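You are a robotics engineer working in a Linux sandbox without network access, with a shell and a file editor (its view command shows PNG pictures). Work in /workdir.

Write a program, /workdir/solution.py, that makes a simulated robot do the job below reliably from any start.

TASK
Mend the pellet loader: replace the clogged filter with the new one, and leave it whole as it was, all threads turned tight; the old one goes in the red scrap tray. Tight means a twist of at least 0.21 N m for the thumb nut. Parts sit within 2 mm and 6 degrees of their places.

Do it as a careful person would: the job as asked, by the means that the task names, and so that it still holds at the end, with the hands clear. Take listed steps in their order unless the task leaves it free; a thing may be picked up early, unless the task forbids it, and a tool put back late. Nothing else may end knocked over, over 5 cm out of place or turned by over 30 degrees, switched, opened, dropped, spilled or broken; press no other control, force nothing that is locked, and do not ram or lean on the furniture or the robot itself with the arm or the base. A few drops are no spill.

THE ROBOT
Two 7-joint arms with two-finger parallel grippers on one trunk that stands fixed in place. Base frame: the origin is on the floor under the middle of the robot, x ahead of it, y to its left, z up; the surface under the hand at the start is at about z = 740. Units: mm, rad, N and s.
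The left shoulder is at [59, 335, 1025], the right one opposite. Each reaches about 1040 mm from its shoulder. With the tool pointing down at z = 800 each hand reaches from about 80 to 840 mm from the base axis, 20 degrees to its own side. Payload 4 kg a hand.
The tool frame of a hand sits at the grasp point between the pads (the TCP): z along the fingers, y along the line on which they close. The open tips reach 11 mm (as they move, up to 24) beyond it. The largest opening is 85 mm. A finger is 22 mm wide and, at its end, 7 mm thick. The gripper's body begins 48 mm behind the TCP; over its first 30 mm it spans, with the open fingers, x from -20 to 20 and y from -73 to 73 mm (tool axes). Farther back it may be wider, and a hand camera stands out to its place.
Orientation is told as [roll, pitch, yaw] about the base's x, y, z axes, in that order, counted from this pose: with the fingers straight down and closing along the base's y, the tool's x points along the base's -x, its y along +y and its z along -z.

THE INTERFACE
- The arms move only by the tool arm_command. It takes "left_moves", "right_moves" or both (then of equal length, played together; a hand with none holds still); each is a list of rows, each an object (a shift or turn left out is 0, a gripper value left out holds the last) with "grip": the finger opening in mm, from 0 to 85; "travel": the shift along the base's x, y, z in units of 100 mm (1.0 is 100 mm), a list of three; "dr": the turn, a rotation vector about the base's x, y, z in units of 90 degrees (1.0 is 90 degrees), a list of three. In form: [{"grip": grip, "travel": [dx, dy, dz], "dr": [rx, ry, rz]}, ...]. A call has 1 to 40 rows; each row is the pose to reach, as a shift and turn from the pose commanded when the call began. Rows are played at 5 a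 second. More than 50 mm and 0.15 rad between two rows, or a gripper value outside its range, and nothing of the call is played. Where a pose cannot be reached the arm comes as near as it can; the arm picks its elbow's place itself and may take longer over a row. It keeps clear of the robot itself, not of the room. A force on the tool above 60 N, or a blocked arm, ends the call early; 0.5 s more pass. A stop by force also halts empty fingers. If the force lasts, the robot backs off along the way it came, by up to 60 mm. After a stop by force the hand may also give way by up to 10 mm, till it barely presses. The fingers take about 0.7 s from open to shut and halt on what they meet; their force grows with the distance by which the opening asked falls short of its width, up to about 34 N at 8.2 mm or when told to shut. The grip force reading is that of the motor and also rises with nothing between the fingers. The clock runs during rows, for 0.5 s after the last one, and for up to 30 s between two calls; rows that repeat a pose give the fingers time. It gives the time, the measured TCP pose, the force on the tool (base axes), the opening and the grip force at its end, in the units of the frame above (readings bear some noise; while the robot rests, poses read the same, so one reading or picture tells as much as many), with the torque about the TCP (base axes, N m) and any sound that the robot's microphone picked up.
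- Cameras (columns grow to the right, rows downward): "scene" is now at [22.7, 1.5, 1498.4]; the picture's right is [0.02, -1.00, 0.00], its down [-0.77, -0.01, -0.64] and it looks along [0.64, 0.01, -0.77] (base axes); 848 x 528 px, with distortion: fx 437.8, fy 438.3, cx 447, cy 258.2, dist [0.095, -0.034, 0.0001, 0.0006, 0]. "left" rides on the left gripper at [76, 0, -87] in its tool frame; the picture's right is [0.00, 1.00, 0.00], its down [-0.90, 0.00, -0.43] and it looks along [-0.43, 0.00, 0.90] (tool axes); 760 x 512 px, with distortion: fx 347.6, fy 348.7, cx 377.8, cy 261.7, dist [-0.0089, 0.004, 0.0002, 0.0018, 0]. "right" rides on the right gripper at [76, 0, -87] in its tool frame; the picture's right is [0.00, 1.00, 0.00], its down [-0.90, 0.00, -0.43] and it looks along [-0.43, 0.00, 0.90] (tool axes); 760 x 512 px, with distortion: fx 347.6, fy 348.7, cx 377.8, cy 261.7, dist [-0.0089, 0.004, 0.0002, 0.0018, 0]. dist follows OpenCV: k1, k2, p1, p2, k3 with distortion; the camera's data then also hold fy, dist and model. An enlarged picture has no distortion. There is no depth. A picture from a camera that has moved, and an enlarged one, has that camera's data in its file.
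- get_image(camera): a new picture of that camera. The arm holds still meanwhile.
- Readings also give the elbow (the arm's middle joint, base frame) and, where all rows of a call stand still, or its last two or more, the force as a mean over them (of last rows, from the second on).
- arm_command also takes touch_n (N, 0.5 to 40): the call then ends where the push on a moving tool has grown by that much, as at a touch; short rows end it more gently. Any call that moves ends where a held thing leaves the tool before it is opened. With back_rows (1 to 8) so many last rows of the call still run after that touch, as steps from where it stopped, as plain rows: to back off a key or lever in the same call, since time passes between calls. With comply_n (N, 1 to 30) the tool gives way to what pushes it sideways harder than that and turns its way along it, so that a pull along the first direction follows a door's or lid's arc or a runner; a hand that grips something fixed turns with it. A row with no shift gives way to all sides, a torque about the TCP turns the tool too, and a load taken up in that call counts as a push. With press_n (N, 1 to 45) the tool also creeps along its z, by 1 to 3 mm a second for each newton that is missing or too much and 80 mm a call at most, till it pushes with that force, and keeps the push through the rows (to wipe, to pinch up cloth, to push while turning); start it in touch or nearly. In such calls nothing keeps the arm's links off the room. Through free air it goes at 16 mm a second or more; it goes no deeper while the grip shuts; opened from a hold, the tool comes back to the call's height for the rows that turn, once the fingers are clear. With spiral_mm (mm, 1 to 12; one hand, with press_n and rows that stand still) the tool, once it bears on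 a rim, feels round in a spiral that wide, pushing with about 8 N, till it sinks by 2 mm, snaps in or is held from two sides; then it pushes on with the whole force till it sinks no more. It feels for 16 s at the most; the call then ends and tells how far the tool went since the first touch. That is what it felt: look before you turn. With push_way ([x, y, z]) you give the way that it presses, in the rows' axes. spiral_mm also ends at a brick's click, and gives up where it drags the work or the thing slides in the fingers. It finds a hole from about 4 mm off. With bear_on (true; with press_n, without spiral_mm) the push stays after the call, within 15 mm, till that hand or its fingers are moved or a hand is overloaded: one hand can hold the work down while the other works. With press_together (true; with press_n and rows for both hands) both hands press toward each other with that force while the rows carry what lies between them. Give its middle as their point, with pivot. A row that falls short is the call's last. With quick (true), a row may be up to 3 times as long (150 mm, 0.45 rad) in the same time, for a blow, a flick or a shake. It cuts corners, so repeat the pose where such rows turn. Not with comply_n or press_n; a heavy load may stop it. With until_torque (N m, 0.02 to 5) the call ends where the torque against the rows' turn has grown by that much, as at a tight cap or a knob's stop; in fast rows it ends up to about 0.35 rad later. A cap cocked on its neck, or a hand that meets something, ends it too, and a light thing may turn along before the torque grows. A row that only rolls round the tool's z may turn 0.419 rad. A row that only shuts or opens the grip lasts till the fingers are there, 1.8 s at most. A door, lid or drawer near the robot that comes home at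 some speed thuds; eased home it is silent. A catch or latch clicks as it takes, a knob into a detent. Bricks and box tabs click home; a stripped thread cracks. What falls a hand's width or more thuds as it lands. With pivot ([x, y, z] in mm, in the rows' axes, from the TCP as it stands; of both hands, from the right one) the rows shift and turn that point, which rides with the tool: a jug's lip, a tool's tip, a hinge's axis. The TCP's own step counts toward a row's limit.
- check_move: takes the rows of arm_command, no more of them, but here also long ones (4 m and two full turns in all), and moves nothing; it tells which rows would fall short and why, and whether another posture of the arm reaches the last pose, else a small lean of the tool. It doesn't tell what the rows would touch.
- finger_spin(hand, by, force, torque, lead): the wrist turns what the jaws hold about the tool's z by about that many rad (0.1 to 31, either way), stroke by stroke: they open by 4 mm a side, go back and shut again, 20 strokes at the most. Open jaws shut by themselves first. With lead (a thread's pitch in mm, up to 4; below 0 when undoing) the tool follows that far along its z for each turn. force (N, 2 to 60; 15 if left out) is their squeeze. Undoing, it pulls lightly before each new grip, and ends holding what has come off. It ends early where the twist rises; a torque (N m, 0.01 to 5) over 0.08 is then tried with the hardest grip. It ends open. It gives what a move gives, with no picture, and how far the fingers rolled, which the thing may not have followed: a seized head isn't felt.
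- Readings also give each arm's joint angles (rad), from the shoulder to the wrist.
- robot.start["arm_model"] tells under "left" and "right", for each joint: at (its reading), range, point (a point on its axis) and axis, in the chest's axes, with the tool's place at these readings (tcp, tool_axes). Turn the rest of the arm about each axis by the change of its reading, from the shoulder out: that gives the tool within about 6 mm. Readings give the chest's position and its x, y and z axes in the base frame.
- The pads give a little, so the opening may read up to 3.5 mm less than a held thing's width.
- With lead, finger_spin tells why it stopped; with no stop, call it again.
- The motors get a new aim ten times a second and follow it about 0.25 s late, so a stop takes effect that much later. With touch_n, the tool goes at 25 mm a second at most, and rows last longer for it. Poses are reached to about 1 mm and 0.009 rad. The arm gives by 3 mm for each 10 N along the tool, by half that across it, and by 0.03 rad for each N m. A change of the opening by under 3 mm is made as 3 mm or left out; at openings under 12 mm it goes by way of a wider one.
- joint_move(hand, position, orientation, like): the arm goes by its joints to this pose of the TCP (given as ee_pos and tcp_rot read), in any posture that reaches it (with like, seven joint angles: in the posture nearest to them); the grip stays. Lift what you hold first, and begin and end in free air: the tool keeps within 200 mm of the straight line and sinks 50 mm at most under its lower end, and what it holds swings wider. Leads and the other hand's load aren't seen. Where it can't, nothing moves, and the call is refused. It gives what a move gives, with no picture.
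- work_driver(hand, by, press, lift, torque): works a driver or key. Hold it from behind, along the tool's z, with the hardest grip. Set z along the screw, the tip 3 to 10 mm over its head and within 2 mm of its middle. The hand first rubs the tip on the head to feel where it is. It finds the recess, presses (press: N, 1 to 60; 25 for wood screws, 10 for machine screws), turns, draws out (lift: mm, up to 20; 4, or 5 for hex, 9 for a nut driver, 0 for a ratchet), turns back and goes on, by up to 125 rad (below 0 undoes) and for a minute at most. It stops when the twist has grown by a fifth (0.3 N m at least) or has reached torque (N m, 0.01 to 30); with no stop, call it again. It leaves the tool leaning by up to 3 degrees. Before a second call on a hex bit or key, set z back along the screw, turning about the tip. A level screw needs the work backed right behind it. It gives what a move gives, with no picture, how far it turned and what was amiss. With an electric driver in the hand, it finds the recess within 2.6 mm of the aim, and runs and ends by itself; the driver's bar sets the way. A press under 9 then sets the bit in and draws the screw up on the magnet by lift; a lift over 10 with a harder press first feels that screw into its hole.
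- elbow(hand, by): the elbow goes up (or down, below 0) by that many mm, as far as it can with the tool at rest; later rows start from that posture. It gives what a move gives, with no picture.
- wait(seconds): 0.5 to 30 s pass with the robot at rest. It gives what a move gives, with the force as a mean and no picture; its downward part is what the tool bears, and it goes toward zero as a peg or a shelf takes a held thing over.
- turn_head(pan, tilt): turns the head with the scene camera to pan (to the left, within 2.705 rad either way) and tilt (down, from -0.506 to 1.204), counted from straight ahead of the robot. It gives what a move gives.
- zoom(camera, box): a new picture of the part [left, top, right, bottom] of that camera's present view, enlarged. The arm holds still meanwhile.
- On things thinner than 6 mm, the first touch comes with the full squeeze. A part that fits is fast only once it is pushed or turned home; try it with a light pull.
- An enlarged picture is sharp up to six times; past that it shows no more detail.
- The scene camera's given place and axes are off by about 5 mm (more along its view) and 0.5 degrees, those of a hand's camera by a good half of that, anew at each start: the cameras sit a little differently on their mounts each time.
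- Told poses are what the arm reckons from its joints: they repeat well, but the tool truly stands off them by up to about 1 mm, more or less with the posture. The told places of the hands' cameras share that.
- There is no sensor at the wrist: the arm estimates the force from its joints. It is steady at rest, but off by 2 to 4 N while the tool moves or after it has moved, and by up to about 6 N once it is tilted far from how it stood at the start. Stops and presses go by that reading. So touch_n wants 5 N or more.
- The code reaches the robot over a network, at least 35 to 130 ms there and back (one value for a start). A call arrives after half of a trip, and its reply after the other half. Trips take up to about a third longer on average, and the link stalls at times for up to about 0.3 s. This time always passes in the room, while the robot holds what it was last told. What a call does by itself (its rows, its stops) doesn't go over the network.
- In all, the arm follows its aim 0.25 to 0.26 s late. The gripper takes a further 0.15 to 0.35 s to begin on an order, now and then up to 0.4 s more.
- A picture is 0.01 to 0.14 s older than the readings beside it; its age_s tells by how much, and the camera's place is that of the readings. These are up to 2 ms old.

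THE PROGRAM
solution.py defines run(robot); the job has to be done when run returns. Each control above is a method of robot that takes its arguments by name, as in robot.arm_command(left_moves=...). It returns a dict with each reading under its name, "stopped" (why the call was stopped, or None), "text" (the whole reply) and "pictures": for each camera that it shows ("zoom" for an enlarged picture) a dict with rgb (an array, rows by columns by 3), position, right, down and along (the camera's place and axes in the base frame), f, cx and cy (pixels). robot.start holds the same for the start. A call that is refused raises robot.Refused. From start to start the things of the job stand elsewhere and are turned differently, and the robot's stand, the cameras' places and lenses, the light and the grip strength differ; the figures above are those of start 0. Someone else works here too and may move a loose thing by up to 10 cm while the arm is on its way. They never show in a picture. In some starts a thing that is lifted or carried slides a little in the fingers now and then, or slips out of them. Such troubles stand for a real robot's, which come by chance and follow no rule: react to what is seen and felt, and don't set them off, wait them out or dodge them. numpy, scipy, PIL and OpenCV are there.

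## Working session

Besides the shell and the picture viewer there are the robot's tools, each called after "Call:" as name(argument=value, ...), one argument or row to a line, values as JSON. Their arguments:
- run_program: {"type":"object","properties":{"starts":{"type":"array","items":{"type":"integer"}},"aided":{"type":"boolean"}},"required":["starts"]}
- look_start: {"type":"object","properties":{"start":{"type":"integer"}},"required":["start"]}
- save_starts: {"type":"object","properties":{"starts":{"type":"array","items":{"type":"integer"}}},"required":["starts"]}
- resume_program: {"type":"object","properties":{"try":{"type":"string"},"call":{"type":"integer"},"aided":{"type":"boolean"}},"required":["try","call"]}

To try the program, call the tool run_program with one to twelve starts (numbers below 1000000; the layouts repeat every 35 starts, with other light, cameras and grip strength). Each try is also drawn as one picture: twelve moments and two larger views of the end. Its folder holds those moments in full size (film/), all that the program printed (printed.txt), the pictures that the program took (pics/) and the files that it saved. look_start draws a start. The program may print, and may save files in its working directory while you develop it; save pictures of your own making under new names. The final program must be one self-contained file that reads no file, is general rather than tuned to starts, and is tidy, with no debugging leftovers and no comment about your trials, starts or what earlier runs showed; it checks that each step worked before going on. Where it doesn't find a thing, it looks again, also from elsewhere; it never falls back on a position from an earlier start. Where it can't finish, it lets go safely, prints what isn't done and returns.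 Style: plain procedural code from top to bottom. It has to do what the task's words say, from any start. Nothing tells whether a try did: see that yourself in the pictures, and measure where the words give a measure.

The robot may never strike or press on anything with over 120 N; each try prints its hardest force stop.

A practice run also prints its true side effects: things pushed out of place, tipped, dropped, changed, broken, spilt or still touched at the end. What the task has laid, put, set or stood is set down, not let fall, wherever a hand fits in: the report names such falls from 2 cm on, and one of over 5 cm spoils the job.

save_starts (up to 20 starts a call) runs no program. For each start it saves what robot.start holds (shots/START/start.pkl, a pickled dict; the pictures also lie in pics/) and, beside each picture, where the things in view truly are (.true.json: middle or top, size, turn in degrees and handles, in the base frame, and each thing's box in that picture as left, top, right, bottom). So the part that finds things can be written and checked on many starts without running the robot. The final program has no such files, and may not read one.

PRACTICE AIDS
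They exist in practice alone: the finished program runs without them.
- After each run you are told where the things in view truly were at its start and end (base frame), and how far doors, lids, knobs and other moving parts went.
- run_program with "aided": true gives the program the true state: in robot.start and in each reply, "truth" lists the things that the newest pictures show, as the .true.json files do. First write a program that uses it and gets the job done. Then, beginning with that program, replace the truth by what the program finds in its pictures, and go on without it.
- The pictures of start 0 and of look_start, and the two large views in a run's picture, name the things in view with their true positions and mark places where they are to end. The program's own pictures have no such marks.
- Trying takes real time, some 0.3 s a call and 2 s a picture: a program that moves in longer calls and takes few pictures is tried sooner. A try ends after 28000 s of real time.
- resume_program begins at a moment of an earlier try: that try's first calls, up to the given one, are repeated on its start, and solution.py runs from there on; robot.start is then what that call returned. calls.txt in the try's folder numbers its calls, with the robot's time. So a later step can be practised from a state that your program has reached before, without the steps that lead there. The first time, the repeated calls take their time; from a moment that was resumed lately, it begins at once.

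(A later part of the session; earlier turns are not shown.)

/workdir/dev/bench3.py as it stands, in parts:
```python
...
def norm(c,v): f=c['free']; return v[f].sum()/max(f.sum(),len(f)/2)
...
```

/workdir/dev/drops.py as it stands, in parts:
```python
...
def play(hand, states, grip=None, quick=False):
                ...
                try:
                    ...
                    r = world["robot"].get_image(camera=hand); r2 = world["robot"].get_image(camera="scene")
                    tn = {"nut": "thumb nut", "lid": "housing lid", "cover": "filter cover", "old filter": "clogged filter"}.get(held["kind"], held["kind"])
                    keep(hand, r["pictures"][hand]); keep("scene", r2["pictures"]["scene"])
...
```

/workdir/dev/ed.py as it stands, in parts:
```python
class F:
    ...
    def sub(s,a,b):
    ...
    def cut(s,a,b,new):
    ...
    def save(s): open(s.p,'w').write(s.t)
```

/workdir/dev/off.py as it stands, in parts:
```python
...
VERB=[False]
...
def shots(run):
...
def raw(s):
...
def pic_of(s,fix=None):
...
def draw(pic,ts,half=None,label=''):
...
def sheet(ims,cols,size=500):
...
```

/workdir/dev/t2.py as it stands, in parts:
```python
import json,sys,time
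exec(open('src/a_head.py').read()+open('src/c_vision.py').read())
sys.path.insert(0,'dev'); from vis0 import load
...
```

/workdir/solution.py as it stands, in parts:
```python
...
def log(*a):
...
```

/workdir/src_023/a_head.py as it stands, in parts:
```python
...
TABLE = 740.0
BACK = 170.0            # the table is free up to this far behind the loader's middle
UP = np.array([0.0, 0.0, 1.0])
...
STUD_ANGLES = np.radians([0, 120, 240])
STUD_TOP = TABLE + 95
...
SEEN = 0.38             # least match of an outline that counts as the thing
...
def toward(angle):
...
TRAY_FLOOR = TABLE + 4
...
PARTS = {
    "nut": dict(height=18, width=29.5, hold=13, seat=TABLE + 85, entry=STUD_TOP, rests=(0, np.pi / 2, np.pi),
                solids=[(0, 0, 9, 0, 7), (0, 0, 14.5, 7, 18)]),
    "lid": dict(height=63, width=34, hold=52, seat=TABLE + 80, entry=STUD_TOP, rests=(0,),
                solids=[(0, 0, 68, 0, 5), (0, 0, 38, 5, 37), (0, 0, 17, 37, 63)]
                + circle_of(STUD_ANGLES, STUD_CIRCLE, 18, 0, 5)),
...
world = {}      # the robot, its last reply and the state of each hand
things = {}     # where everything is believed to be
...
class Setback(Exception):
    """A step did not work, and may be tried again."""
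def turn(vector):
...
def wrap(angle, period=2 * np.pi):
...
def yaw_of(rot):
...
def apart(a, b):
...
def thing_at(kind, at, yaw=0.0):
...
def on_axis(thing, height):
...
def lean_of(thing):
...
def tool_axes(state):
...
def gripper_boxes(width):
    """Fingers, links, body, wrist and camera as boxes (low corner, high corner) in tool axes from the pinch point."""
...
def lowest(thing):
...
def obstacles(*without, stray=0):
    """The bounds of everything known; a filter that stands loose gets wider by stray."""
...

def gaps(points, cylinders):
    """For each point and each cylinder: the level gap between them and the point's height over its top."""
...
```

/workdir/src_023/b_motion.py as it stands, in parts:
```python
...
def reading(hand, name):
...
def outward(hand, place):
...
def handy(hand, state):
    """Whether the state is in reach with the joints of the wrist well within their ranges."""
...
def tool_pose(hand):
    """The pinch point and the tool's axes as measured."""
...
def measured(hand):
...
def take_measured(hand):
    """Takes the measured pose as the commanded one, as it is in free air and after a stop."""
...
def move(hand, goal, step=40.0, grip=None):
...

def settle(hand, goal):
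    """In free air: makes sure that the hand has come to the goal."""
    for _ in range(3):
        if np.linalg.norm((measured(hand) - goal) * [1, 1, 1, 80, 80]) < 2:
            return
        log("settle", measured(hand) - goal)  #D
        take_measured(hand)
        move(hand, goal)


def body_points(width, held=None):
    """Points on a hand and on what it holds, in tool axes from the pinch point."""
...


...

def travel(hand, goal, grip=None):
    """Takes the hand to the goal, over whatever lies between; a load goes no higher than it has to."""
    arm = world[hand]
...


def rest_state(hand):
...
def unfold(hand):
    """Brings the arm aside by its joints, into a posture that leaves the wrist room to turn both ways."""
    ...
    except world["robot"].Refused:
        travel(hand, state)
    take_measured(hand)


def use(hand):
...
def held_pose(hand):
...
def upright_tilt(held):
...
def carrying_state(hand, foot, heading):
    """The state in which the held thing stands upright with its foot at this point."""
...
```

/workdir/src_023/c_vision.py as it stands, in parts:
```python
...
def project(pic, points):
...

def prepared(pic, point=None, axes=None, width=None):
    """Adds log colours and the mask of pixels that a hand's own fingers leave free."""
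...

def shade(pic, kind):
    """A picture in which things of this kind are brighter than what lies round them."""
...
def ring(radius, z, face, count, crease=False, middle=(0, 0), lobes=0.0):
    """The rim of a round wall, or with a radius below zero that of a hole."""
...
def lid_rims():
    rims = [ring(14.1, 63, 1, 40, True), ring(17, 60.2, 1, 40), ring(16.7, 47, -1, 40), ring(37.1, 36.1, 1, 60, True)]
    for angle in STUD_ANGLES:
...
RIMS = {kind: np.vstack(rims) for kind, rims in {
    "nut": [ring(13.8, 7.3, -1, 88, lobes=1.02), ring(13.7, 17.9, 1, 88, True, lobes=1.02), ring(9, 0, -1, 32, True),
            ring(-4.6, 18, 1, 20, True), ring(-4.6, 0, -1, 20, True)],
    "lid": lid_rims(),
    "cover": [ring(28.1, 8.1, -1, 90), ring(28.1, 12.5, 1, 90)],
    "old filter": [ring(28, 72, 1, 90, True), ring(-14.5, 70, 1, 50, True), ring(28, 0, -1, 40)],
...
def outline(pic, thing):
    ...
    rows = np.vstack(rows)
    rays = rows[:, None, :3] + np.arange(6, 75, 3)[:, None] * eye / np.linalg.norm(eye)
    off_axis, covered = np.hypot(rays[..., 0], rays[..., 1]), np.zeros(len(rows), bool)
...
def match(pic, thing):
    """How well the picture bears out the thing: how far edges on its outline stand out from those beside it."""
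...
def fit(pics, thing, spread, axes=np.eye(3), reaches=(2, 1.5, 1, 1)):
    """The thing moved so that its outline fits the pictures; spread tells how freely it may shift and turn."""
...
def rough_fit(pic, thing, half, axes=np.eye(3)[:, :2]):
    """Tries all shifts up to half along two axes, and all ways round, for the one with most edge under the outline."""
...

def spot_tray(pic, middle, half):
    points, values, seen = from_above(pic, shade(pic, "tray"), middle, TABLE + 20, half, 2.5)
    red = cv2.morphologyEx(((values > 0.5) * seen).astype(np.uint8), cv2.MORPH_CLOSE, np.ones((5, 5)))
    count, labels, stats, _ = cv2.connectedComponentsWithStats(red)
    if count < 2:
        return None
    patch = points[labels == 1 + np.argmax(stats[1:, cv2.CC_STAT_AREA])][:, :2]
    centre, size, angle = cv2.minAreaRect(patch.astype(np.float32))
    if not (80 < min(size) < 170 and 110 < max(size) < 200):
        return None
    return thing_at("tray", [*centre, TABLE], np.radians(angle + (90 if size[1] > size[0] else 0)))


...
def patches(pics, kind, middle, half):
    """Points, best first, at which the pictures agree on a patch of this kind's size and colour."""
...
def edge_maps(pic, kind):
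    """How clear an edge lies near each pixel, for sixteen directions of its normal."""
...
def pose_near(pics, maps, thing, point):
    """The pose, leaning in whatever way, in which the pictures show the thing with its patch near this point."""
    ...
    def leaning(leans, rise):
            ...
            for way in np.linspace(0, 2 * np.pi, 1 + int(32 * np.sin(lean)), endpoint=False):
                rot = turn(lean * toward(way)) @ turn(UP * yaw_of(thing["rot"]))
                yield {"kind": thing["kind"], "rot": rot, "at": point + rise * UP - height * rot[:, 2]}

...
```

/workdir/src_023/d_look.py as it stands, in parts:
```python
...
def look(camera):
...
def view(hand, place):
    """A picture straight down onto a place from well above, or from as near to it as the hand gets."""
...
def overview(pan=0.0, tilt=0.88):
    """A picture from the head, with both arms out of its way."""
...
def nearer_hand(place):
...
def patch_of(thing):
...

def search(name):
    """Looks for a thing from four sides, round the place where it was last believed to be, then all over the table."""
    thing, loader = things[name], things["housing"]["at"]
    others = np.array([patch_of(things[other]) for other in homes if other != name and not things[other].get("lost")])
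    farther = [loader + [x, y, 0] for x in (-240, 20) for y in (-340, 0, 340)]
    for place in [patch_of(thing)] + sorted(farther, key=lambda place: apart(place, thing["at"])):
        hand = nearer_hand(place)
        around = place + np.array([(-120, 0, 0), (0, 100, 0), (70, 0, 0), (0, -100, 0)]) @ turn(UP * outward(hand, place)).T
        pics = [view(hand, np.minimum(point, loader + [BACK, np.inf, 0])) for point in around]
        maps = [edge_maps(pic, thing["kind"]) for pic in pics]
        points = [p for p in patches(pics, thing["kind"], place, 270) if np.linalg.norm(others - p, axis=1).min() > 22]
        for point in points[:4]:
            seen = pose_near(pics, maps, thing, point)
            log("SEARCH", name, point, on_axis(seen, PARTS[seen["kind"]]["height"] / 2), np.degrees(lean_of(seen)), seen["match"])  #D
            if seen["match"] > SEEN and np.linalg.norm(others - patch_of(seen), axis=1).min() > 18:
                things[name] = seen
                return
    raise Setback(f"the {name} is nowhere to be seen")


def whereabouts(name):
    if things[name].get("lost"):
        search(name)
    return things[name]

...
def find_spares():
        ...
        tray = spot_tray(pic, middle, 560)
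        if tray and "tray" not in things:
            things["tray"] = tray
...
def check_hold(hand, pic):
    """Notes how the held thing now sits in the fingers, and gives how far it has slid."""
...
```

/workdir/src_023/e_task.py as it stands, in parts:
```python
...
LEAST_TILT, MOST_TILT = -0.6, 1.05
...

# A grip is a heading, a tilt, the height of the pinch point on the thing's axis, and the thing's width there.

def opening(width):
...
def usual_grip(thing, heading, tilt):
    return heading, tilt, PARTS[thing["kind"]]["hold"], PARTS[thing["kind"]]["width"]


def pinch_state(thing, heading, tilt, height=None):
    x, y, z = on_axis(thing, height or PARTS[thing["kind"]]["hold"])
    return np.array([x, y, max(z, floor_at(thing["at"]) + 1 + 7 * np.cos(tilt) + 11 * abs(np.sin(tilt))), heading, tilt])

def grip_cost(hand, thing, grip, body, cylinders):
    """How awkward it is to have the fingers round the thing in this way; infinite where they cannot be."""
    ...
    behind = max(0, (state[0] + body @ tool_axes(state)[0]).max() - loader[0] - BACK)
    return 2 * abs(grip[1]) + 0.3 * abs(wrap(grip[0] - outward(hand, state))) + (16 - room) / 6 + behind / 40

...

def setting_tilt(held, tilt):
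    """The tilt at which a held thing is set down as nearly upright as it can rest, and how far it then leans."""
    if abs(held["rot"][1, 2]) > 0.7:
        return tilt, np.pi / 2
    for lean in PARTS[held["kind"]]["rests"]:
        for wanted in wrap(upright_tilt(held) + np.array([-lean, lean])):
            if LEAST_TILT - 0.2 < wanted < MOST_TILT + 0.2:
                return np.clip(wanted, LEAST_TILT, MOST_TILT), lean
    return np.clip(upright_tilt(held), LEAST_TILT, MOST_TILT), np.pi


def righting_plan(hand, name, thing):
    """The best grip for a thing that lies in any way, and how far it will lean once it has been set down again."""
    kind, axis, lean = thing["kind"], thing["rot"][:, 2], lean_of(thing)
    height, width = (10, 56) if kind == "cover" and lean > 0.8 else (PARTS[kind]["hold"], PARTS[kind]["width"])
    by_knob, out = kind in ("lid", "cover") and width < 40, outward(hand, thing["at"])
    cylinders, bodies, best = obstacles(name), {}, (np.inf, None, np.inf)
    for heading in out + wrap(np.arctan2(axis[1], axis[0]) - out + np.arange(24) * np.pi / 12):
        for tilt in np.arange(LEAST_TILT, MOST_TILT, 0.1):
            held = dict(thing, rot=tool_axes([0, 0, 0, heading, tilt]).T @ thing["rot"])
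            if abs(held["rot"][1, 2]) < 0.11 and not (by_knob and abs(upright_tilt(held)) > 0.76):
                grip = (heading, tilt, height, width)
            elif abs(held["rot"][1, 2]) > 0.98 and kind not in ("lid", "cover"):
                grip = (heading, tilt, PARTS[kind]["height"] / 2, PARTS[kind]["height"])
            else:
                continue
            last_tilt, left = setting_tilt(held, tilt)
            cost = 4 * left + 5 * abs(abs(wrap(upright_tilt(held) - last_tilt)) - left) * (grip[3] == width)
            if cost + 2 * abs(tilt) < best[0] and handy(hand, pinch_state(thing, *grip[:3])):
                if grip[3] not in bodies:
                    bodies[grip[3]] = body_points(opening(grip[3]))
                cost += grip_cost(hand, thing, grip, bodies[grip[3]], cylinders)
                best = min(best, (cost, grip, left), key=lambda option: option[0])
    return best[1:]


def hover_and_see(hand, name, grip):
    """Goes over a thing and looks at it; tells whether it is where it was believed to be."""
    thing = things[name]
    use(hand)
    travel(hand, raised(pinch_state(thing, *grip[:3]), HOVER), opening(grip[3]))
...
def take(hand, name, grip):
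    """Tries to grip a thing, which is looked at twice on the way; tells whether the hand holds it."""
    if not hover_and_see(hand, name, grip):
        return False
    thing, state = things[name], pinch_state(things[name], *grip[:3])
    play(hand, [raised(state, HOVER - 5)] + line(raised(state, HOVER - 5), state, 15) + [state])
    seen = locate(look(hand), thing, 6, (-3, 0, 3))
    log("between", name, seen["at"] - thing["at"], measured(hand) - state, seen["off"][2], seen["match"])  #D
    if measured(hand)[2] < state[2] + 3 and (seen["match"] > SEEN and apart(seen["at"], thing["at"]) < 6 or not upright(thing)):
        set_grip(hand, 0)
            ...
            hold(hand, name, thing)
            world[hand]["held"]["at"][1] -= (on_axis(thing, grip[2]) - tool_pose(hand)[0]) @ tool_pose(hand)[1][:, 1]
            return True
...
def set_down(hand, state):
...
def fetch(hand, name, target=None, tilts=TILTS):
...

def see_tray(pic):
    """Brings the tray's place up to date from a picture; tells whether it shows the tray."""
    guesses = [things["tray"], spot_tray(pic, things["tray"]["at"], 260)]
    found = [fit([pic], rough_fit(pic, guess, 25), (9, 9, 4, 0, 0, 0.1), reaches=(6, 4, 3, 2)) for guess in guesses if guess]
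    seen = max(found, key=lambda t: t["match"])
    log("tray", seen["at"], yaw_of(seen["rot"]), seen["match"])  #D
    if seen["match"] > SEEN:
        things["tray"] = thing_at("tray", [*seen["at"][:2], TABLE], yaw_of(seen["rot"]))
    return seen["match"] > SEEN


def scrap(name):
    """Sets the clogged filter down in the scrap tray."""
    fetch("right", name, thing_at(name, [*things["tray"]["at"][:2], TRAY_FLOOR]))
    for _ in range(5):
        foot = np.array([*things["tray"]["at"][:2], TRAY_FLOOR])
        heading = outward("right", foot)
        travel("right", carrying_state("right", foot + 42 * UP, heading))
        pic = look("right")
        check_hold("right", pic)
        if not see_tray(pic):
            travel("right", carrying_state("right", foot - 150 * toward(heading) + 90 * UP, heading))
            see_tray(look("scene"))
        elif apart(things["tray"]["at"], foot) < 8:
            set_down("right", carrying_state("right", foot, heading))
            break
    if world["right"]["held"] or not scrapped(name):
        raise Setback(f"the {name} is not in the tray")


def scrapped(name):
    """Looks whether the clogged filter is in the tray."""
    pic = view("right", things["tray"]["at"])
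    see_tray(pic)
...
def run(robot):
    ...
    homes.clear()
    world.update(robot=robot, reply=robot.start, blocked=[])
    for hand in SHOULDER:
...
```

View /workdir/pics/m.png

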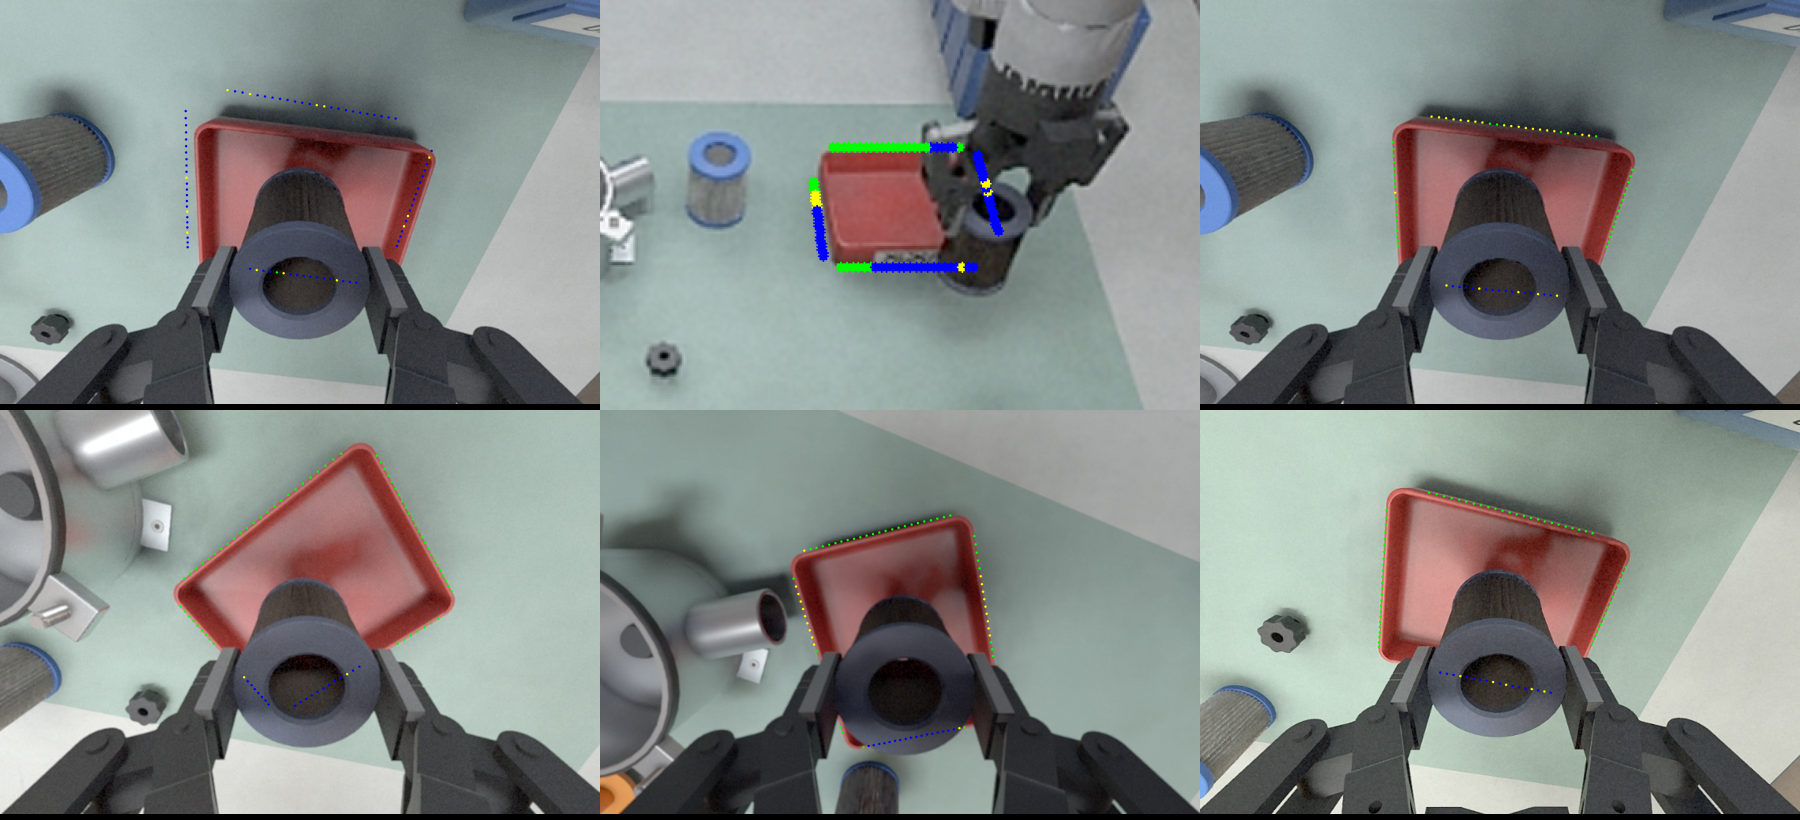

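```bash
cd /workdir && python3 - <<'EOF'
exec(open('dev/ed.py').read())
F('src/b_motion.py').cut('def settle(','def body_points','''def miss(hand, goal):
    """How far the hand is from a state, with turns counted as the way of its camera."""
    return np.linalg.norm((measured(hand) - goal) * [1, 1, 1, 80, 80])


''').sub('''def travel(hand, goal, grip=None):
    """Takes the hand to the goal, over whatever lies between; a load goes no higher than it has to."""''','''def cross(hand, goal, grip=None):
    """Leads the hand to the goal, over whatever lies between; a load goes no higher than it has to."""''').sub('''    settle(hand, goal)
''','''    for _ in range(3):
        if miss(hand, goal) > 2:
            log("settle", measured(hand) - goal, reading(hand, "joint angles"))  #D
            take_measured(hand)
            move(hand, goal)
''').sub('''        travel(hand, state)
    take_measured(hand)

''','''        cross(hand, state)
    take_measured(hand)


def travel(hand, goal, grip=None):
    """Takes the hand to the goal; where the arm's posture keeps it off, it sets out anew from its rest."""
    cross(hand, goal, grip)
    if miss(hand, goal) > 10:
        log("TEXT unfolding", goal)  #D
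        take_measured(hand)
        cross(hand, rest_state(hand))
        unfold(hand)
        cross(hand, goal, grip)
    if miss(hand, goal) > 10:
        take_measured(hand)
        raise Setback(f"the {hand} hand does not get there")

''').save()
F('src/c_vision.py').cut('def prepared(','def shade','''def masked(pic, points):
    """The picture without the part that these points span."""
    return dict(pic, free=cv2.fillConvexPoly(pic["free"].copy(), cv2.convexHull(project(pic, points).astype(np.int32)), 0))


def prepared(pic, point=None, axes=None, width=None):
    """Adds log colours and the mask of pixels that a hand's own fingers leave free."""
    smooth = cv2.GaussianBlur(pic["rgb"].astype(np.float32), (0, 0), 0.8)
    pic = dict(pic, log=np.log(smooth + 8), free=np.pad(np.ones_like(smooth[2:-2, 2:-2, 0]), 2))
    for low, high in gripper_boxes(width)[:9] if width else []:
        pic = masked(pic, point + np.stack(np.meshgrid(*zip(low - 0.7, high + 0.7)), -1).reshape(-1, 3) @ axes.T)
    return pic


''').sub('''def spot_tray(pic, middle, half):
''','''def spot_tray(pic, middle, half):
    """The largest red patch taken as the tray, or None; "whole" tells whether it has the tray's size."""
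''').sub('''    if count < 2:
        return None
''','''    if count < 2 or stats[1:, cv2.CC_STAT_AREA].max() < 150:
        return None
''').sub('''    if not (80 < min(size) < 170 and 110 < max(size) < 200):
        return None
    return thing_at("tray", [*centre, TABLE], np.radians(angle + (90 if size[1] > size[0] else 0)))
''','''    tray = thing_at("tray", [*centre, TABLE], np.radians(angle + (90 if size[1] > size[0] else 0)))
    return dict(tray, whole=80 < min(size) < 170 and 110 < max(size) < 200)
''').save()
F('src/a_head.py').sub('''def gaps(points, cylinders):''','''def taken_up(point, cylinders):
    level, height = gaps(point[None], cylinders)
    return bool(((level < 3) & (height < 5) & (point[2] > cylinders[:, 4] - 5)).any())


def gaps(points, cylinders):''').save()
F('src/d_look.py').sub('''if tray and "tray" not in things''','''if tray and tray["whole"] and "tray" not in things''').cut('def search(name)','def whereabouts','''def search(name):
    """Looks for a thing from four sides, round the place where it was last believed to be, then all over the table."""
    thing, loader = things[name], things["housing"]["at"]
    others = obstacles(name, "housing", "tray", *[other for other in homes if things[other].get("lost")])
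    farther = [loader + [x, y, 0] for x in (-240, 20) for y in (-340, 0, 340)]
    for place in [patch_of(thing)] + sorted(farther, key=lambda place: apart(place, thing["at"])):
        hand = nearer_hand(place)
        around = place + np.array([(-120, 0, 0), (0, 100, 0), (70, 0, 0), (0, -100, 0)]) @ turn(UP * outward(hand, place)).T
        pics = [view(hand, np.minimum(point, loader + [BACK, np.inf, 0])) for point in around]
        maps, best = [edge_maps(pic, thing["kind"]) for pic in pics], {"match": SEEN}
        for point in [p for p in patches(pics, thing["kind"], place, 270) if not taken_up(p, others, 0)][:4]:
            seen = pose_near(pics, maps, thing, point)
            log("SEARCH", name, point, on_axis(seen, PARTS[seen["kind"]]["height"] / 2), np.degrees(lean_of(seen)), seen["match"])  #D
            if seen["match"] > best["match"] and not taken_up(patch_of(seen), others, 0):
                best = seen
            if best["match"] > SEEN + 0.08:
                break
        if "at" in best:
            things[name] = best
            return
    raise Setback(f"the {name} is nowhere to be seen")


'''.replace(', others, 0)',', others)')).save()
F('src/e_task.py').sub('''    return 2 * abs(grip[1]) + 0.3''','''    tried = sum(np.linalg.norm((state - other) * [1, 1, 1, 30, 50]) < 12 for other in world["tried"])
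    return 2 * abs(grip[1]) + 2 * tried + 0.3''').sub('''            if cost + 2 * abs(tilt) < best[0] and handy(hand, pinch_state(thing, *grip[:3])):
                if grip[3] not in bodies:
                    bodies[grip[3]] = body_points(opening(grip[3]))
                cost += grip_cost(hand, thing, grip, bodies[grip[3]], cylinders)
''','''            if cost + 2 * abs(tilt) < best[0]:
                if grip[3] not in bodies:
                    bodies[grip[3]] = body_points(opening(grip[3]))
                cost += grip_cost(hand, thing, grip, bodies[grip[3]], cylinders)
                cost += 8 * (not handy(hand, pinch_state(thing, *grip[:3])))
''').sub('''    if not hover_and_see(hand, name, grip):
        return False
    thing, state = things[name], pinch_state(things[name], *grip[:3])
''','''    world["tried"].append(pinch_state(things[name], *grip[:3]))
    if not hover_and_see(hand, name, grip):
        return False
    thing, state = things[name], pinch_state(things[name], *grip[:3])
''').sub('''    if measured(hand)[2] < state[2] + 3 and (seen''','''    if miss(hand, state) < 3.5 and (seen''').sub('''blocked=[])''','''blocked=[], tried=[])''').cut('def see_tray(','def scrapped','''def see_tray(pic):
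    """Brings the tray's place up to date from a picture; tells whether its rim is clearly seen."""
    patch = spot_tray(pic, things["tray"]["at"], 260)
    guesses = [things["tray"], patch] if patch else [things["tray"]]
    found = [fit([pic], rough_fit(pic, guess, 25), (9, 9, 4, 0, 0, 0.1), reaches=(6, 4, 3, 2)) for guess in guesses]
    seen = max(found, key=lambda t: t["match"])
    log("tray", seen["at"], yaw_of(seen["rot"]), seen["match"])  #D
    if seen["match"] > SEEN:
        things["tray"] = thing_at("tray", [*seen["at"][:2], TABLE], yaw_of(seen["rot"]))
    elif patch:
        things["tray"] = patch if patch["whole"] else dict(things["tray"], at=patch["at"])
    return seen["match"] > SEEN


def scrap(name):
    """Sets the clogged filter down in the scrap tray."""
    fetch("right", name, thing_at(name, [*things["tray"]["at"][:2], TRAY_FLOOR]))
    for attempt in range(6):
        foot = np.array([*things["tray"]["at"][:2], TRAY_FLOOR])
        travel("right", carrying_state("right", foot + 42 * UP, outward("right", foot)))
        pic = look("right")
        check_hold("right", pic)
        load = held_pose("right")
        if see_tray(masked(pic, load["at"] + RIMS[name][:, :3] @ load["rot"].T)) and apart(things["tray"]["at"], foot) < 8:
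            set_down("right", carrying_state("right", foot, outward("right", foot)))
            break
        if attempt == 2:
            see_tray(overview())
    if world["right"]["held"] or not scrapped(name):
        raise Setback(f"the {name} is not in the tray")


''').save()
EOF
grep -h " between " runs/02[34]*/log.txt | sed 's/.*\] \[\(.*\)\].*/\1/' | python3 -c "
import sys,numpy as np
A=np.array([[float(x) for x in l.split()] for l in sys.stdin]); m=np.linalg.norm(A*[1,1,1,80,80],axis=1); print(np.sort(m).round(1))"
grep -n "joint" runs/024_start49/calls.txt | head -3; python3 - <<'EOF'
import pickle
d=pickle.load(open('/workdir/shots/0/start.pkl','rb')); print([k for k in d])
EOF
```

```text
[  0.2   0.2   0.2   0.2   0.3   0.3   0.4   0.4   0.4   0.4   0.4   0.4
   0.4   0.5   0.5   0.5   0.5   0.5   0.5   0.5   0.5   0.5   0.5   0.5
   0.6   0.6   0.6   0.6   0.6   0.6   0.6   0.6   0.6   0.6   0.6   0.6
   0.7   0.7   0.7   0.7   0.7   0.7   0.8   0.8   0.8   0.8   0.8   0.8
   0.8   0.8   0.9   0.9   0.9   0.9   0.9   0.9   0.9   0.9   0.9   0.9
   0.9   0.9   0.9   1.    1.    1.    1.    1.    1.    1.    1.    1.
   1.    1.    1.1   1.1   1.1   1.1   1.1   1.1   1.1   1.1   1.1   1.1
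   1.1   1.1   1.2   1.2   1.2   1.2   1.2   1.2   1.3   1.3   1.3   1.3
   1.3   1.3   1.4   1.4   1.4   1.4   1.5   1.5   1.5   1.5   1.5   1.6
   1.6   1.6   1.7  86.  153.7 156.1 159.3 160.4 162.9 166.6 166.7 167.1
 168.3 169.8 170.1 170.6 170.9 171.  171.  171.  173.6 174.6 174.7 175.4
 175.4 175.5 176.4 176.4 176.9 177.2 177.5 177.8 178.5 178.8 179.3 179.5
 179.8 181.6 181.7 181.7 182.  184.  189. ]
1:1 7.1 s joint_move
2:2 14.3 s joint_move
['stopped', 'text', 'clock', 'left_ee_pos', 'left_tcp_rot', 'left_contact_force', 'left_ft_torque', 'left_grip_width', 'left_finger_force', 'left_joint angles', 'left_elbow', 'right_ee_pos', 'right_tcp_rot', 'right_contact_force', 'right_ft_torque', 'right_grip_width', 'right_finger_force', 'right_joint angles', 'right_elbow', 'chest position', 'chest axes', 'head pan, tilt', 'pictures', 'arm_model']
```

```bash
cd /workdir && cat > dev/t18.py <<'EOF'
exec(open('/workdir/dev/off.py').read())
ims=[]
for run,ns in (('024_start47',(169,171,173)),('024_start56',(200,202,204,206))):
    for s in shots(run):
        if s['n'] in ns:
            ims.append((255*(raw(s)['rgb']/255.)**.6).astype('u1'))
sheet(ims[:6],3,600)
EOF
python3 dev/t18.py
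```

```text
(no output)
```

View /workdir/pics/m.png

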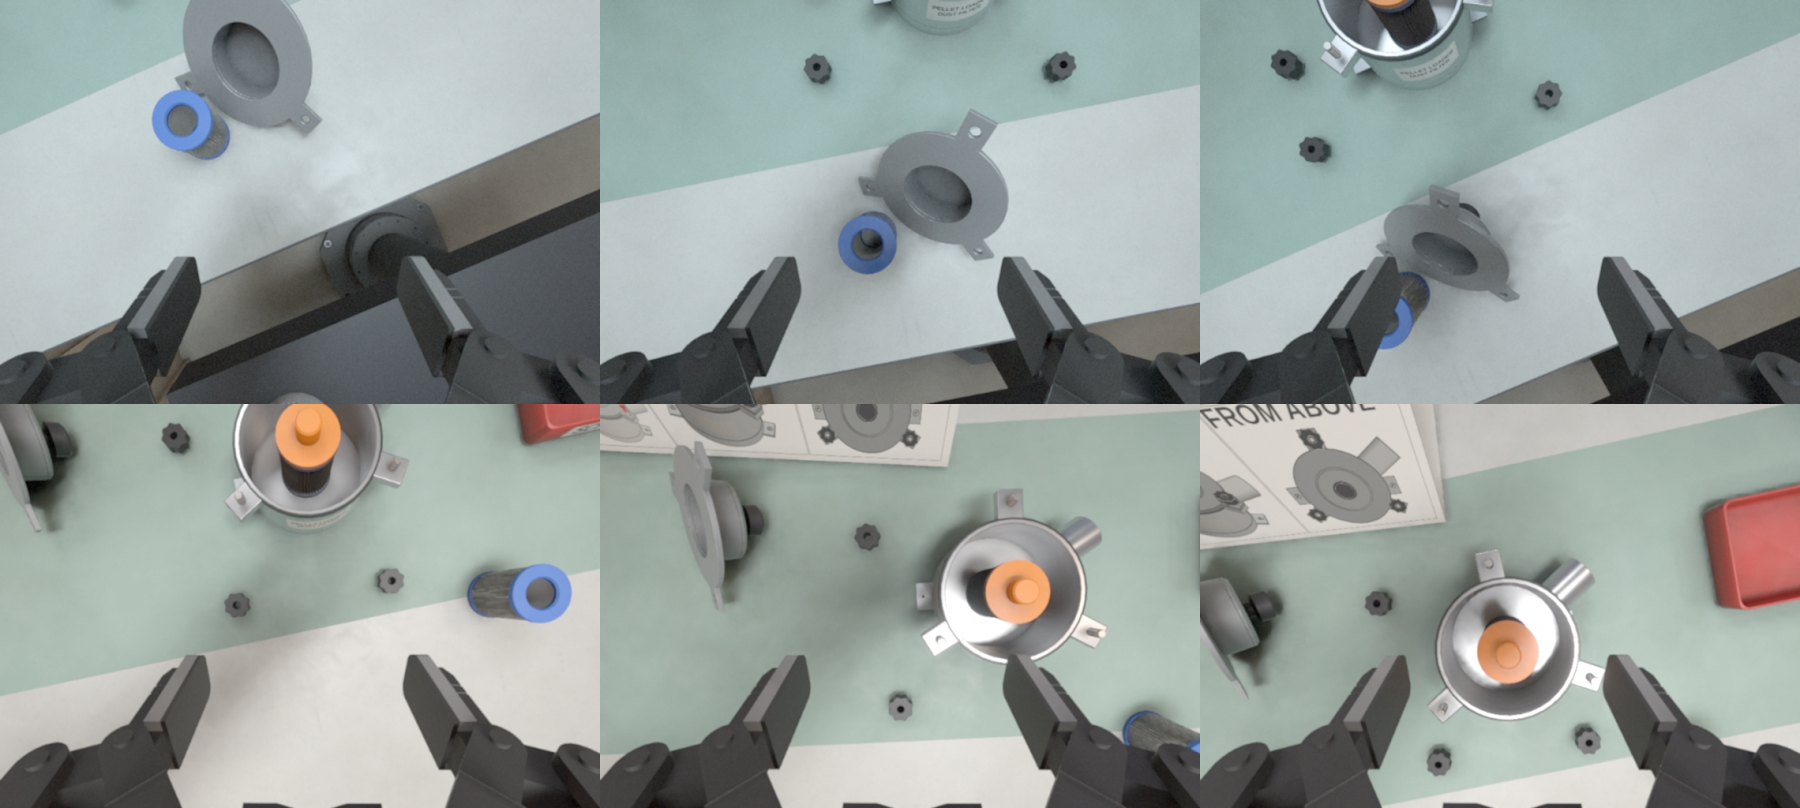

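```bash
cd /workdir && grep -h "try lid\|try cover" runs/023*/log.txt | cut -c1-150; python3 - <<'EOF'
exec(open('dev/ed.py').read())
F('src/a_head.py').sub('''entry=STUD_TOP, rests=(0,),
                solids=[(0, 0, 68, 0, 5), (0, 0, 38, 5, 37), (0, 0, 17, 37, 63)]''','''entry=STUD_TOP, rests=(0, 2.32),
                solids=[(0, 0, 68, 0, 5), (0, 0, 38, 5, 37), (0, 0, 17, 37, 61)]''').save()
F('src/c_vision.py').sub('''ring(16.7, 47, -1, 40), ring(37.1, 36.1, 1, 60, True)]''','''ring(16.7, 47, -1, 40), ring(37.1, 36.1, 1, 60, True),
            ring(-34, 0, -1, 60, True)]''').sub('''                rot = turn(lean * toward(way)) @ turn(UP * yaw_of(thing["rot"]))
''','''                rot = turn(lean * toward(way)) @ turn(UP * (way + np.pi / 2 if lean > 1 else yaw_of(thing["rot"])))
''').save()
F('src/e_task.py').sub('''# A grip is a heading, a tilt, the height of the pinch point on the thing's axis, and the thing's width there.''','''# A grip is a heading, a tilt, the pinch point in the thing's axes, and the thing's width there.''').sub('''    return heading, tilt, PARTS[thing["kind"]]["hold"], PARTS''','''    return heading, tilt, PARTS[thing["kind"]]["hold"] * UP, PARTS''').sub('''def pinch_state(thing, heading, tilt, height=None):
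    x, y, z = on_axis(thing, height or PARTS[thing["kind"]]["hold"])
''','''def pinch_state(thing, heading, tilt, point=None):
    x, y, z = on_axis(thing, PARTS[thing["kind"]]["hold"]) if point is None else thing["at"] + thing["rot"] @ point
''').cut('def setting_tilt','def hover_and_see','''def setting_tilt(held, tilt):
    """The tilt at which a held thing is set down as nearly upright as it can rest, and how far it then leans."""
    if abs(held["rot"][1, 2]) > 0.7:
        return tilt, np.pi / 2
    slack = 1.0 if held["kind"] == "lid" else 0.2
    for lean in PARTS[held["kind"]]["rests"]:
        for wanted in wrap(upright_tilt(held) + np.array([-lean, lean])):
            if LEAST_TILT - slack < wanted < MOST_TILT + slack:
                return np.clip(wanted, LEAST_TILT, MOST_TILT), lean
    return np.clip(upright_tilt(held), LEAST_TILT, MOST_TILT), np.pi


def handles(thing):
    """Where a thing can be pinched: a point in its axes, its width there, and the line across it unless it is round."""
    kind, part = thing["kind"], PARTS[thing["kind"]]
    if kind == "lid" and lean_of(thing) > 1.5:
        lug = max(STUD_ANGLES, key=lambda angle: thing["rot"][2] @ toward(angle))
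        return [(83 * toward(lug) + 2.5 * UP, 24, toward(lug + np.pi / 2))]
    if kind == "cover" and lean_of(thing) > 0.8:
        return [(10 * UP, 56, None)]
    ends = [] if kind in ("lid", "cover") else [(part["height"] / 2 * UP, part["height"], UP)]
    return [(part["hold"] * UP, part["width"], None)] + ends


def righting_plan(hand, name, thing):
    """The best grip for a thing that lies in any way, and how far it will lean once it has been set down again."""
    axis, out = thing["rot"][:, 2], outward(hand, thing["at"])
    cylinders, best = obstacles(name), (np.inf, None, np.inf)
    for point, width, across in handles(thing):
        body, by_knob = body_points(opening(width)), across is None and point[2] > 20 and width < 40
        for heading in out + wrap(np.arctan2(axis[1], axis[0]) - out + np.arange(24) * np.pi / 12):
            for tilt in np.linspace(LEAST_TILT, MOST_TILT, 18):
                grip, held = (heading, tilt, point, width), dict(thing, rot=tool_axes([0, 0, 0, heading, tilt]).T @ thing["rot"])
                square = abs(held["rot"][1, 2]) < 0.11 if across is None else abs(held["rot"][1] @ across) > 0.98
                if not square or by_knob and abs(upright_tilt(held)) > 0.76:
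                    continue
                last_tilt, left = setting_tilt(held, tilt)
                cost = 4 * left + 5 * abs(abs(wrap(upright_tilt(held) - last_tilt)) - left) * (across is not UP)
                if cost + 2 * abs(tilt) < best[0]:
                    cost += grip_cost(hand, thing, grip, body, cylinders) + 8 * (not handy(hand, pinch_state(thing, *grip[:3])))
                    best = min(best, (cost, grip, left), key=lambda option: option[0])
    return best[1:]


''').sub('''(on_axis(thing, grip[2]) - tool_pose(hand)[0])''','''(thing["at"] + thing["rot"] @ grip[2] - tool_pose(hand)[0])''').save()
EOF
cat > dev/t19.py <<'EOF'
exec(open('/workdir/dev/off.py').read())
ims=[]; VERB[0]='-v' in sys.argv
for run,first in (('024_start47',152),('024_start47',168),('024_start56',191),('024_start56',199),('024_start56',219)):
    S=[s for s in shots(run) if s['n']>=first and s['camera']!='scene'][:4]
    P=[pic_of(s) for s in S]; world.update(tried=[],blocked=[])
    T=[t for s in S for t in s['truth'] if t['name']=='housing lid']
    if not T: print(run,first,'not in view'); continue
    t=T[0]; mid=np.mean([s['pose'][0] for s in S],0)
    others=obstacles('lid','housing','tray')
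    C=[p for p in patches(P,'lid',mid,300) if not taken_up(p,others)]; maps=[edge_maps(p,'lid') for p in P]
    for k,c in enumerate(C[:6]):
        if apart(c,t['centre'])>70: continue
        s=pose_near(P,maps,things['lid'],c)
        print(run,first,'rank',k,c,'| true',t['centre'],t['tilt'],'| found',on_axis(s,31),'%.0f'%np.degrees(lean_of(s)),'%.2f'%s['match'],lowest(s),flush=True)
        if s['match']>.25:
            print('   ',righting_plan('left','lid',s))
            ims+= [draw(p,[s],200,'%.2f'%match(p,s)) for p in P]
sheet(ims[:12],4,420)
EOF
python3 dev/t19.py
```

```text
 388.4 #227 try cover [0. 0. 0.] [-0.1   0.31 -5.83] [-0.3  0.  -0.1]
 408.6 #242 try lid [0. 0. 0.] [-0.49  0.7  -6.34] [ 0.1  0.4 -3.2]
 369.4 #204 try cover [0. 0. 0.] [ 0.18 -0.06 -5.66] [ 2.4 -1.4  0.1]
 391.2 #219 try lid [0. 0. 0.] [-0.49  0.1  -6.29] [ 1.5  1.5 -1.2]
 361.5 #211 try cover [0. 0. 0.] [ 0.06  0.14 -5.96] [-1.5 -1.9  0.3]
 382.8 #226 try lid [0. 0. 0.] [-0.07  0.21 -5.59] [-0.9 -0.4 -3. ]
 388.9 #220 try cover [0. 0. 0.] [ 0.51 -0.41 -6.29] [0.8 1.2 0.4]
 410.5 #235 try lid [0. 0. 0.] [-0.54 -0.1  -6.62] [ 1.9 -0.7 -2.1]
024_start47 152 rank 1 [493.14 183.26 752.  ] | true [469.0, 189.0, 769.0] 133 | found [480.68 193.83 772.88] 133 0.52 740.0
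    ((np.float64(-0.825807553301036), np.float64(-0.6), array([83. ,  0. ,  2.5]), 24), 0)
024_start47 168 rank 1 [479.64 212.38 808.  ] | true [469.0, 189.0, 769.0] 133 | found [479.76 193.82 772.88] 133 0.49 740.0
    ((np.float64(-0.8268899816509676), np.float64(-0.6), array([83. ,  0. ,  2.5]), 24), 0)
024_start56 191 rank 1 [698.57 502.75 752.  ] | true [757.0, 477.0, 781.0] 133 | found [731.78 508.7  774.76] 133 0.12 740.0
024_start56 191 rank 2 [755.57 469.75 752.  ] | true [757.0, 477.0, 781.0] 133 | found [752.12 488.21 772.88] 133 0.50 740.0
    ((np.float64(-1.0580227670570568), np.float64(0.4676470588235292), array([83. ,  0. ,  2.5]), 24), 2.32)
024_start56 199 rank 2 [755.28 466.77 752.  ] | true [757.0, 477.0, 781.0] 133 | found [751.78 489.05 772.88] 133 0.44 740.0
    (None, inf)
024_start56 199 rank 5 [701.28 490.77 760.  ] | true [757.0, 477.0, 781.0] 133 | found [726.1  489.25 800.78] 133 0.10 753.7827938820486
024_start56 219 rank 2 [757.86 502.66 816.  ] | true [757.0, 477.0, 781.0] 133 | found [752.96 486.98 773.2 ] 133 0.42 740.0
    ((np.float64(-1.0671217776790476), np.float64(0.5647058823529411), array([83. ,  0. ,  2.5]), 24), 2.32)
024_start56 219 rank 3 [730.86 505.66 784.  ] | true [757.0, 477.0, 781.0] 133 | found [753.01 486.84 772.88] 133 0.42 740.0
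    ((np.float64(-1.0476559871415916), np.float64(0.4676470588235292), array([83. ,  0. ,  2.5]), 24), 2.32)
```

View /workdir/pics/m.png

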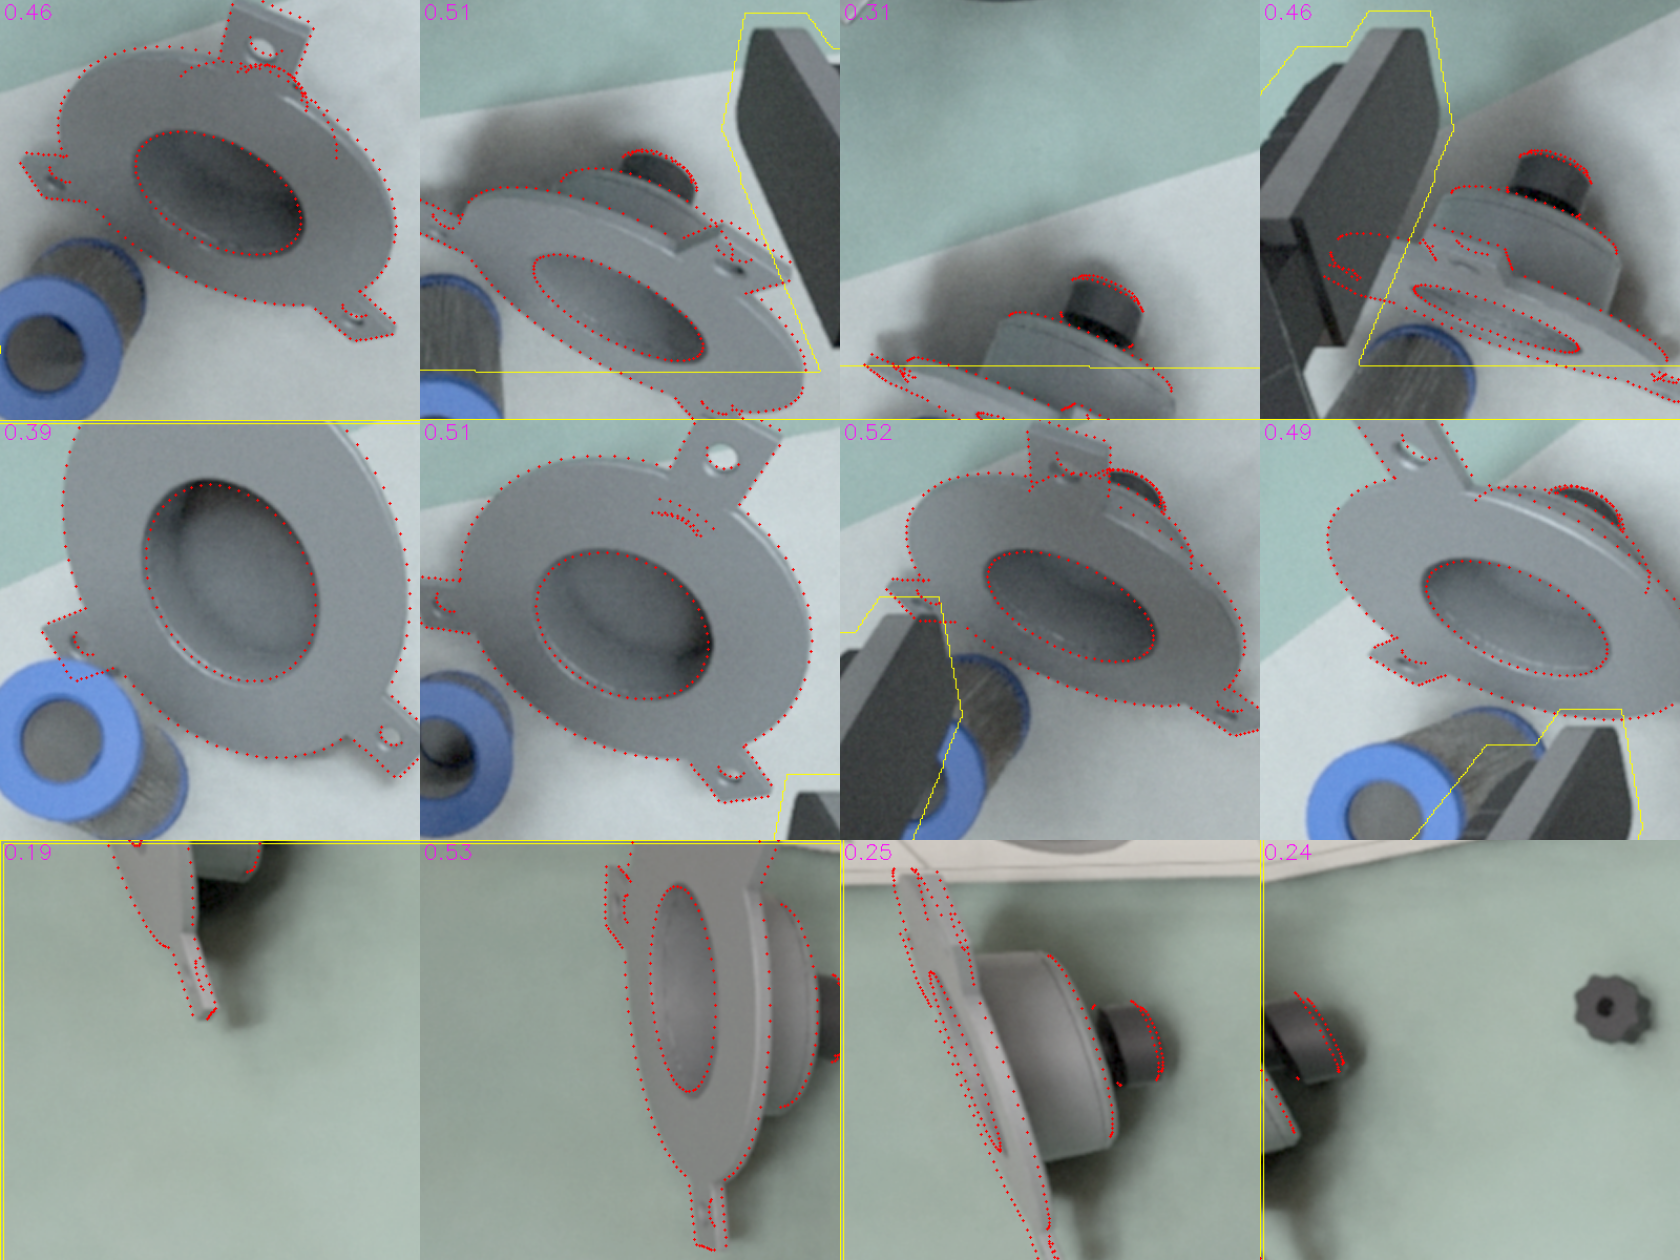

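```bash
cd /workdir && python3 dev/build.py "resume=024_start47:remove,lid:1" "stop=remove,cover"
```

```text
resume 024_start47 call 151
1591 lines
```

```bash
cd /workdir && sed -i 's/ring(-34, 0, -1, 60, True)/ring(-35, 0, -1, 60, True)/; s/np.arange(6, 75, 3)\[:, None\]/np.arange(6, 100, 3)[:, None]/' src/c_vision.py && python3 dev/t19.py | grep rank && python3 dev/build.py "resume=024_start47:remove,lid:1" "stop=remove,cover"
```

```text
024_start47 152 rank 1 [493.14 183.26 752.  ] | true [469.0, 189.0, 769.0] 133 | found [479.75 193.92 772.88] 133 0.54 740.0
024_start47 168 rank 1 [479.64 212.38 808.  ] | true [469.0, 189.0, 769.0] 133 | found [479.72 193.73 772.88] 133 0.55 740.0
024_start56 191 rank 1 [698.57 502.75 752.  ] | true [757.0, 477.0, 781.0] 133 | found [731.44 508.61 774.01] 133 0.10 740.0
024_start56 191 rank 2 [755.57 469.75 752.  ] | true [757.0, 477.0, 781.0] 133 | found [752.1  488.05 772.88] 133 0.53 740.0
024_start56 199 rank 2 [755.28 466.77 752.  ] | true [757.0, 477.0, 781.0] 133 | found [751.53 488.59 772.88] 133 0.45 740.0
024_start56 199 rank 5 [701.28 490.77 760.  ] | true [757.0, 477.0, 781.0] 133 | found [727.14 489.43 800.64] 133 0.11 755.056547468093
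024_start56 219 rank 2 [757.86 502.66 816.  ] | true [757.0, 477.0, 781.0] 133 | found [752.82 486.48 772.88] 133 0.51 740.0
024_start56 219 rank 3 [730.86 505.66 784.  ] | true [757.0, 477.0, 781.0] 133 | found [752.92 486.68 772.88] 133 0.52 740.0
resume 024_start47 call 151
1591 lines
```

Call:
resume_program(
  try="024_start47",
  call=151,
  aided=true,
)

```text
start 47: the program ran to its end; ended at 353 s after 55 calls; force stops 0; side effects: none; picture: runs/025_start47/film.png
truly, at the start (base frame, mm): new filter middle [582.0, 196.0, 776.0], turned 74.0 degrees; housing lid middle [723.0, 150.0, 851.0], turned -90.0 degrees; thumb nut middle [790.0, 150.0, 834.0], turned -90.0 degrees; thumb nut middle [670.0, 220.0, 834.0], turned -90.0 degrees; thumb nut middle [670.0, 81.0, 834.0], turned -90.0 degrees; red scrap tray top [750.0, -180.0, 744.0], turned -90.0 degrees
truly, at the end (base frame, mm): new filter middle [432.0, 286.0, 776.0], turned 54.0 degrees; filter cover middle [710.0, 150.0, 833.0], turned -90.0 degrees; housing lid middle [416.0, -56.0, 771.0], turned 76.0 degrees; thumb nut middle [730.0, 299.0, 749.0], turned -119.0 degrees; thumb nut middle [630.0, 311.0, 749.0], turned -68.0 degrees; thumb nut middle [580.0, 40.0, 749.0], turned -133.0 degrees; clogged filter middle [710.0, 150.0, 790.0], turned -90.0 degrees; red scrap tray top [750.0, -180.0, 744.0], turned -90.0 degrees
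The new filter is in, the loader is closed and tight, and the clogged filter is in the tray.
```

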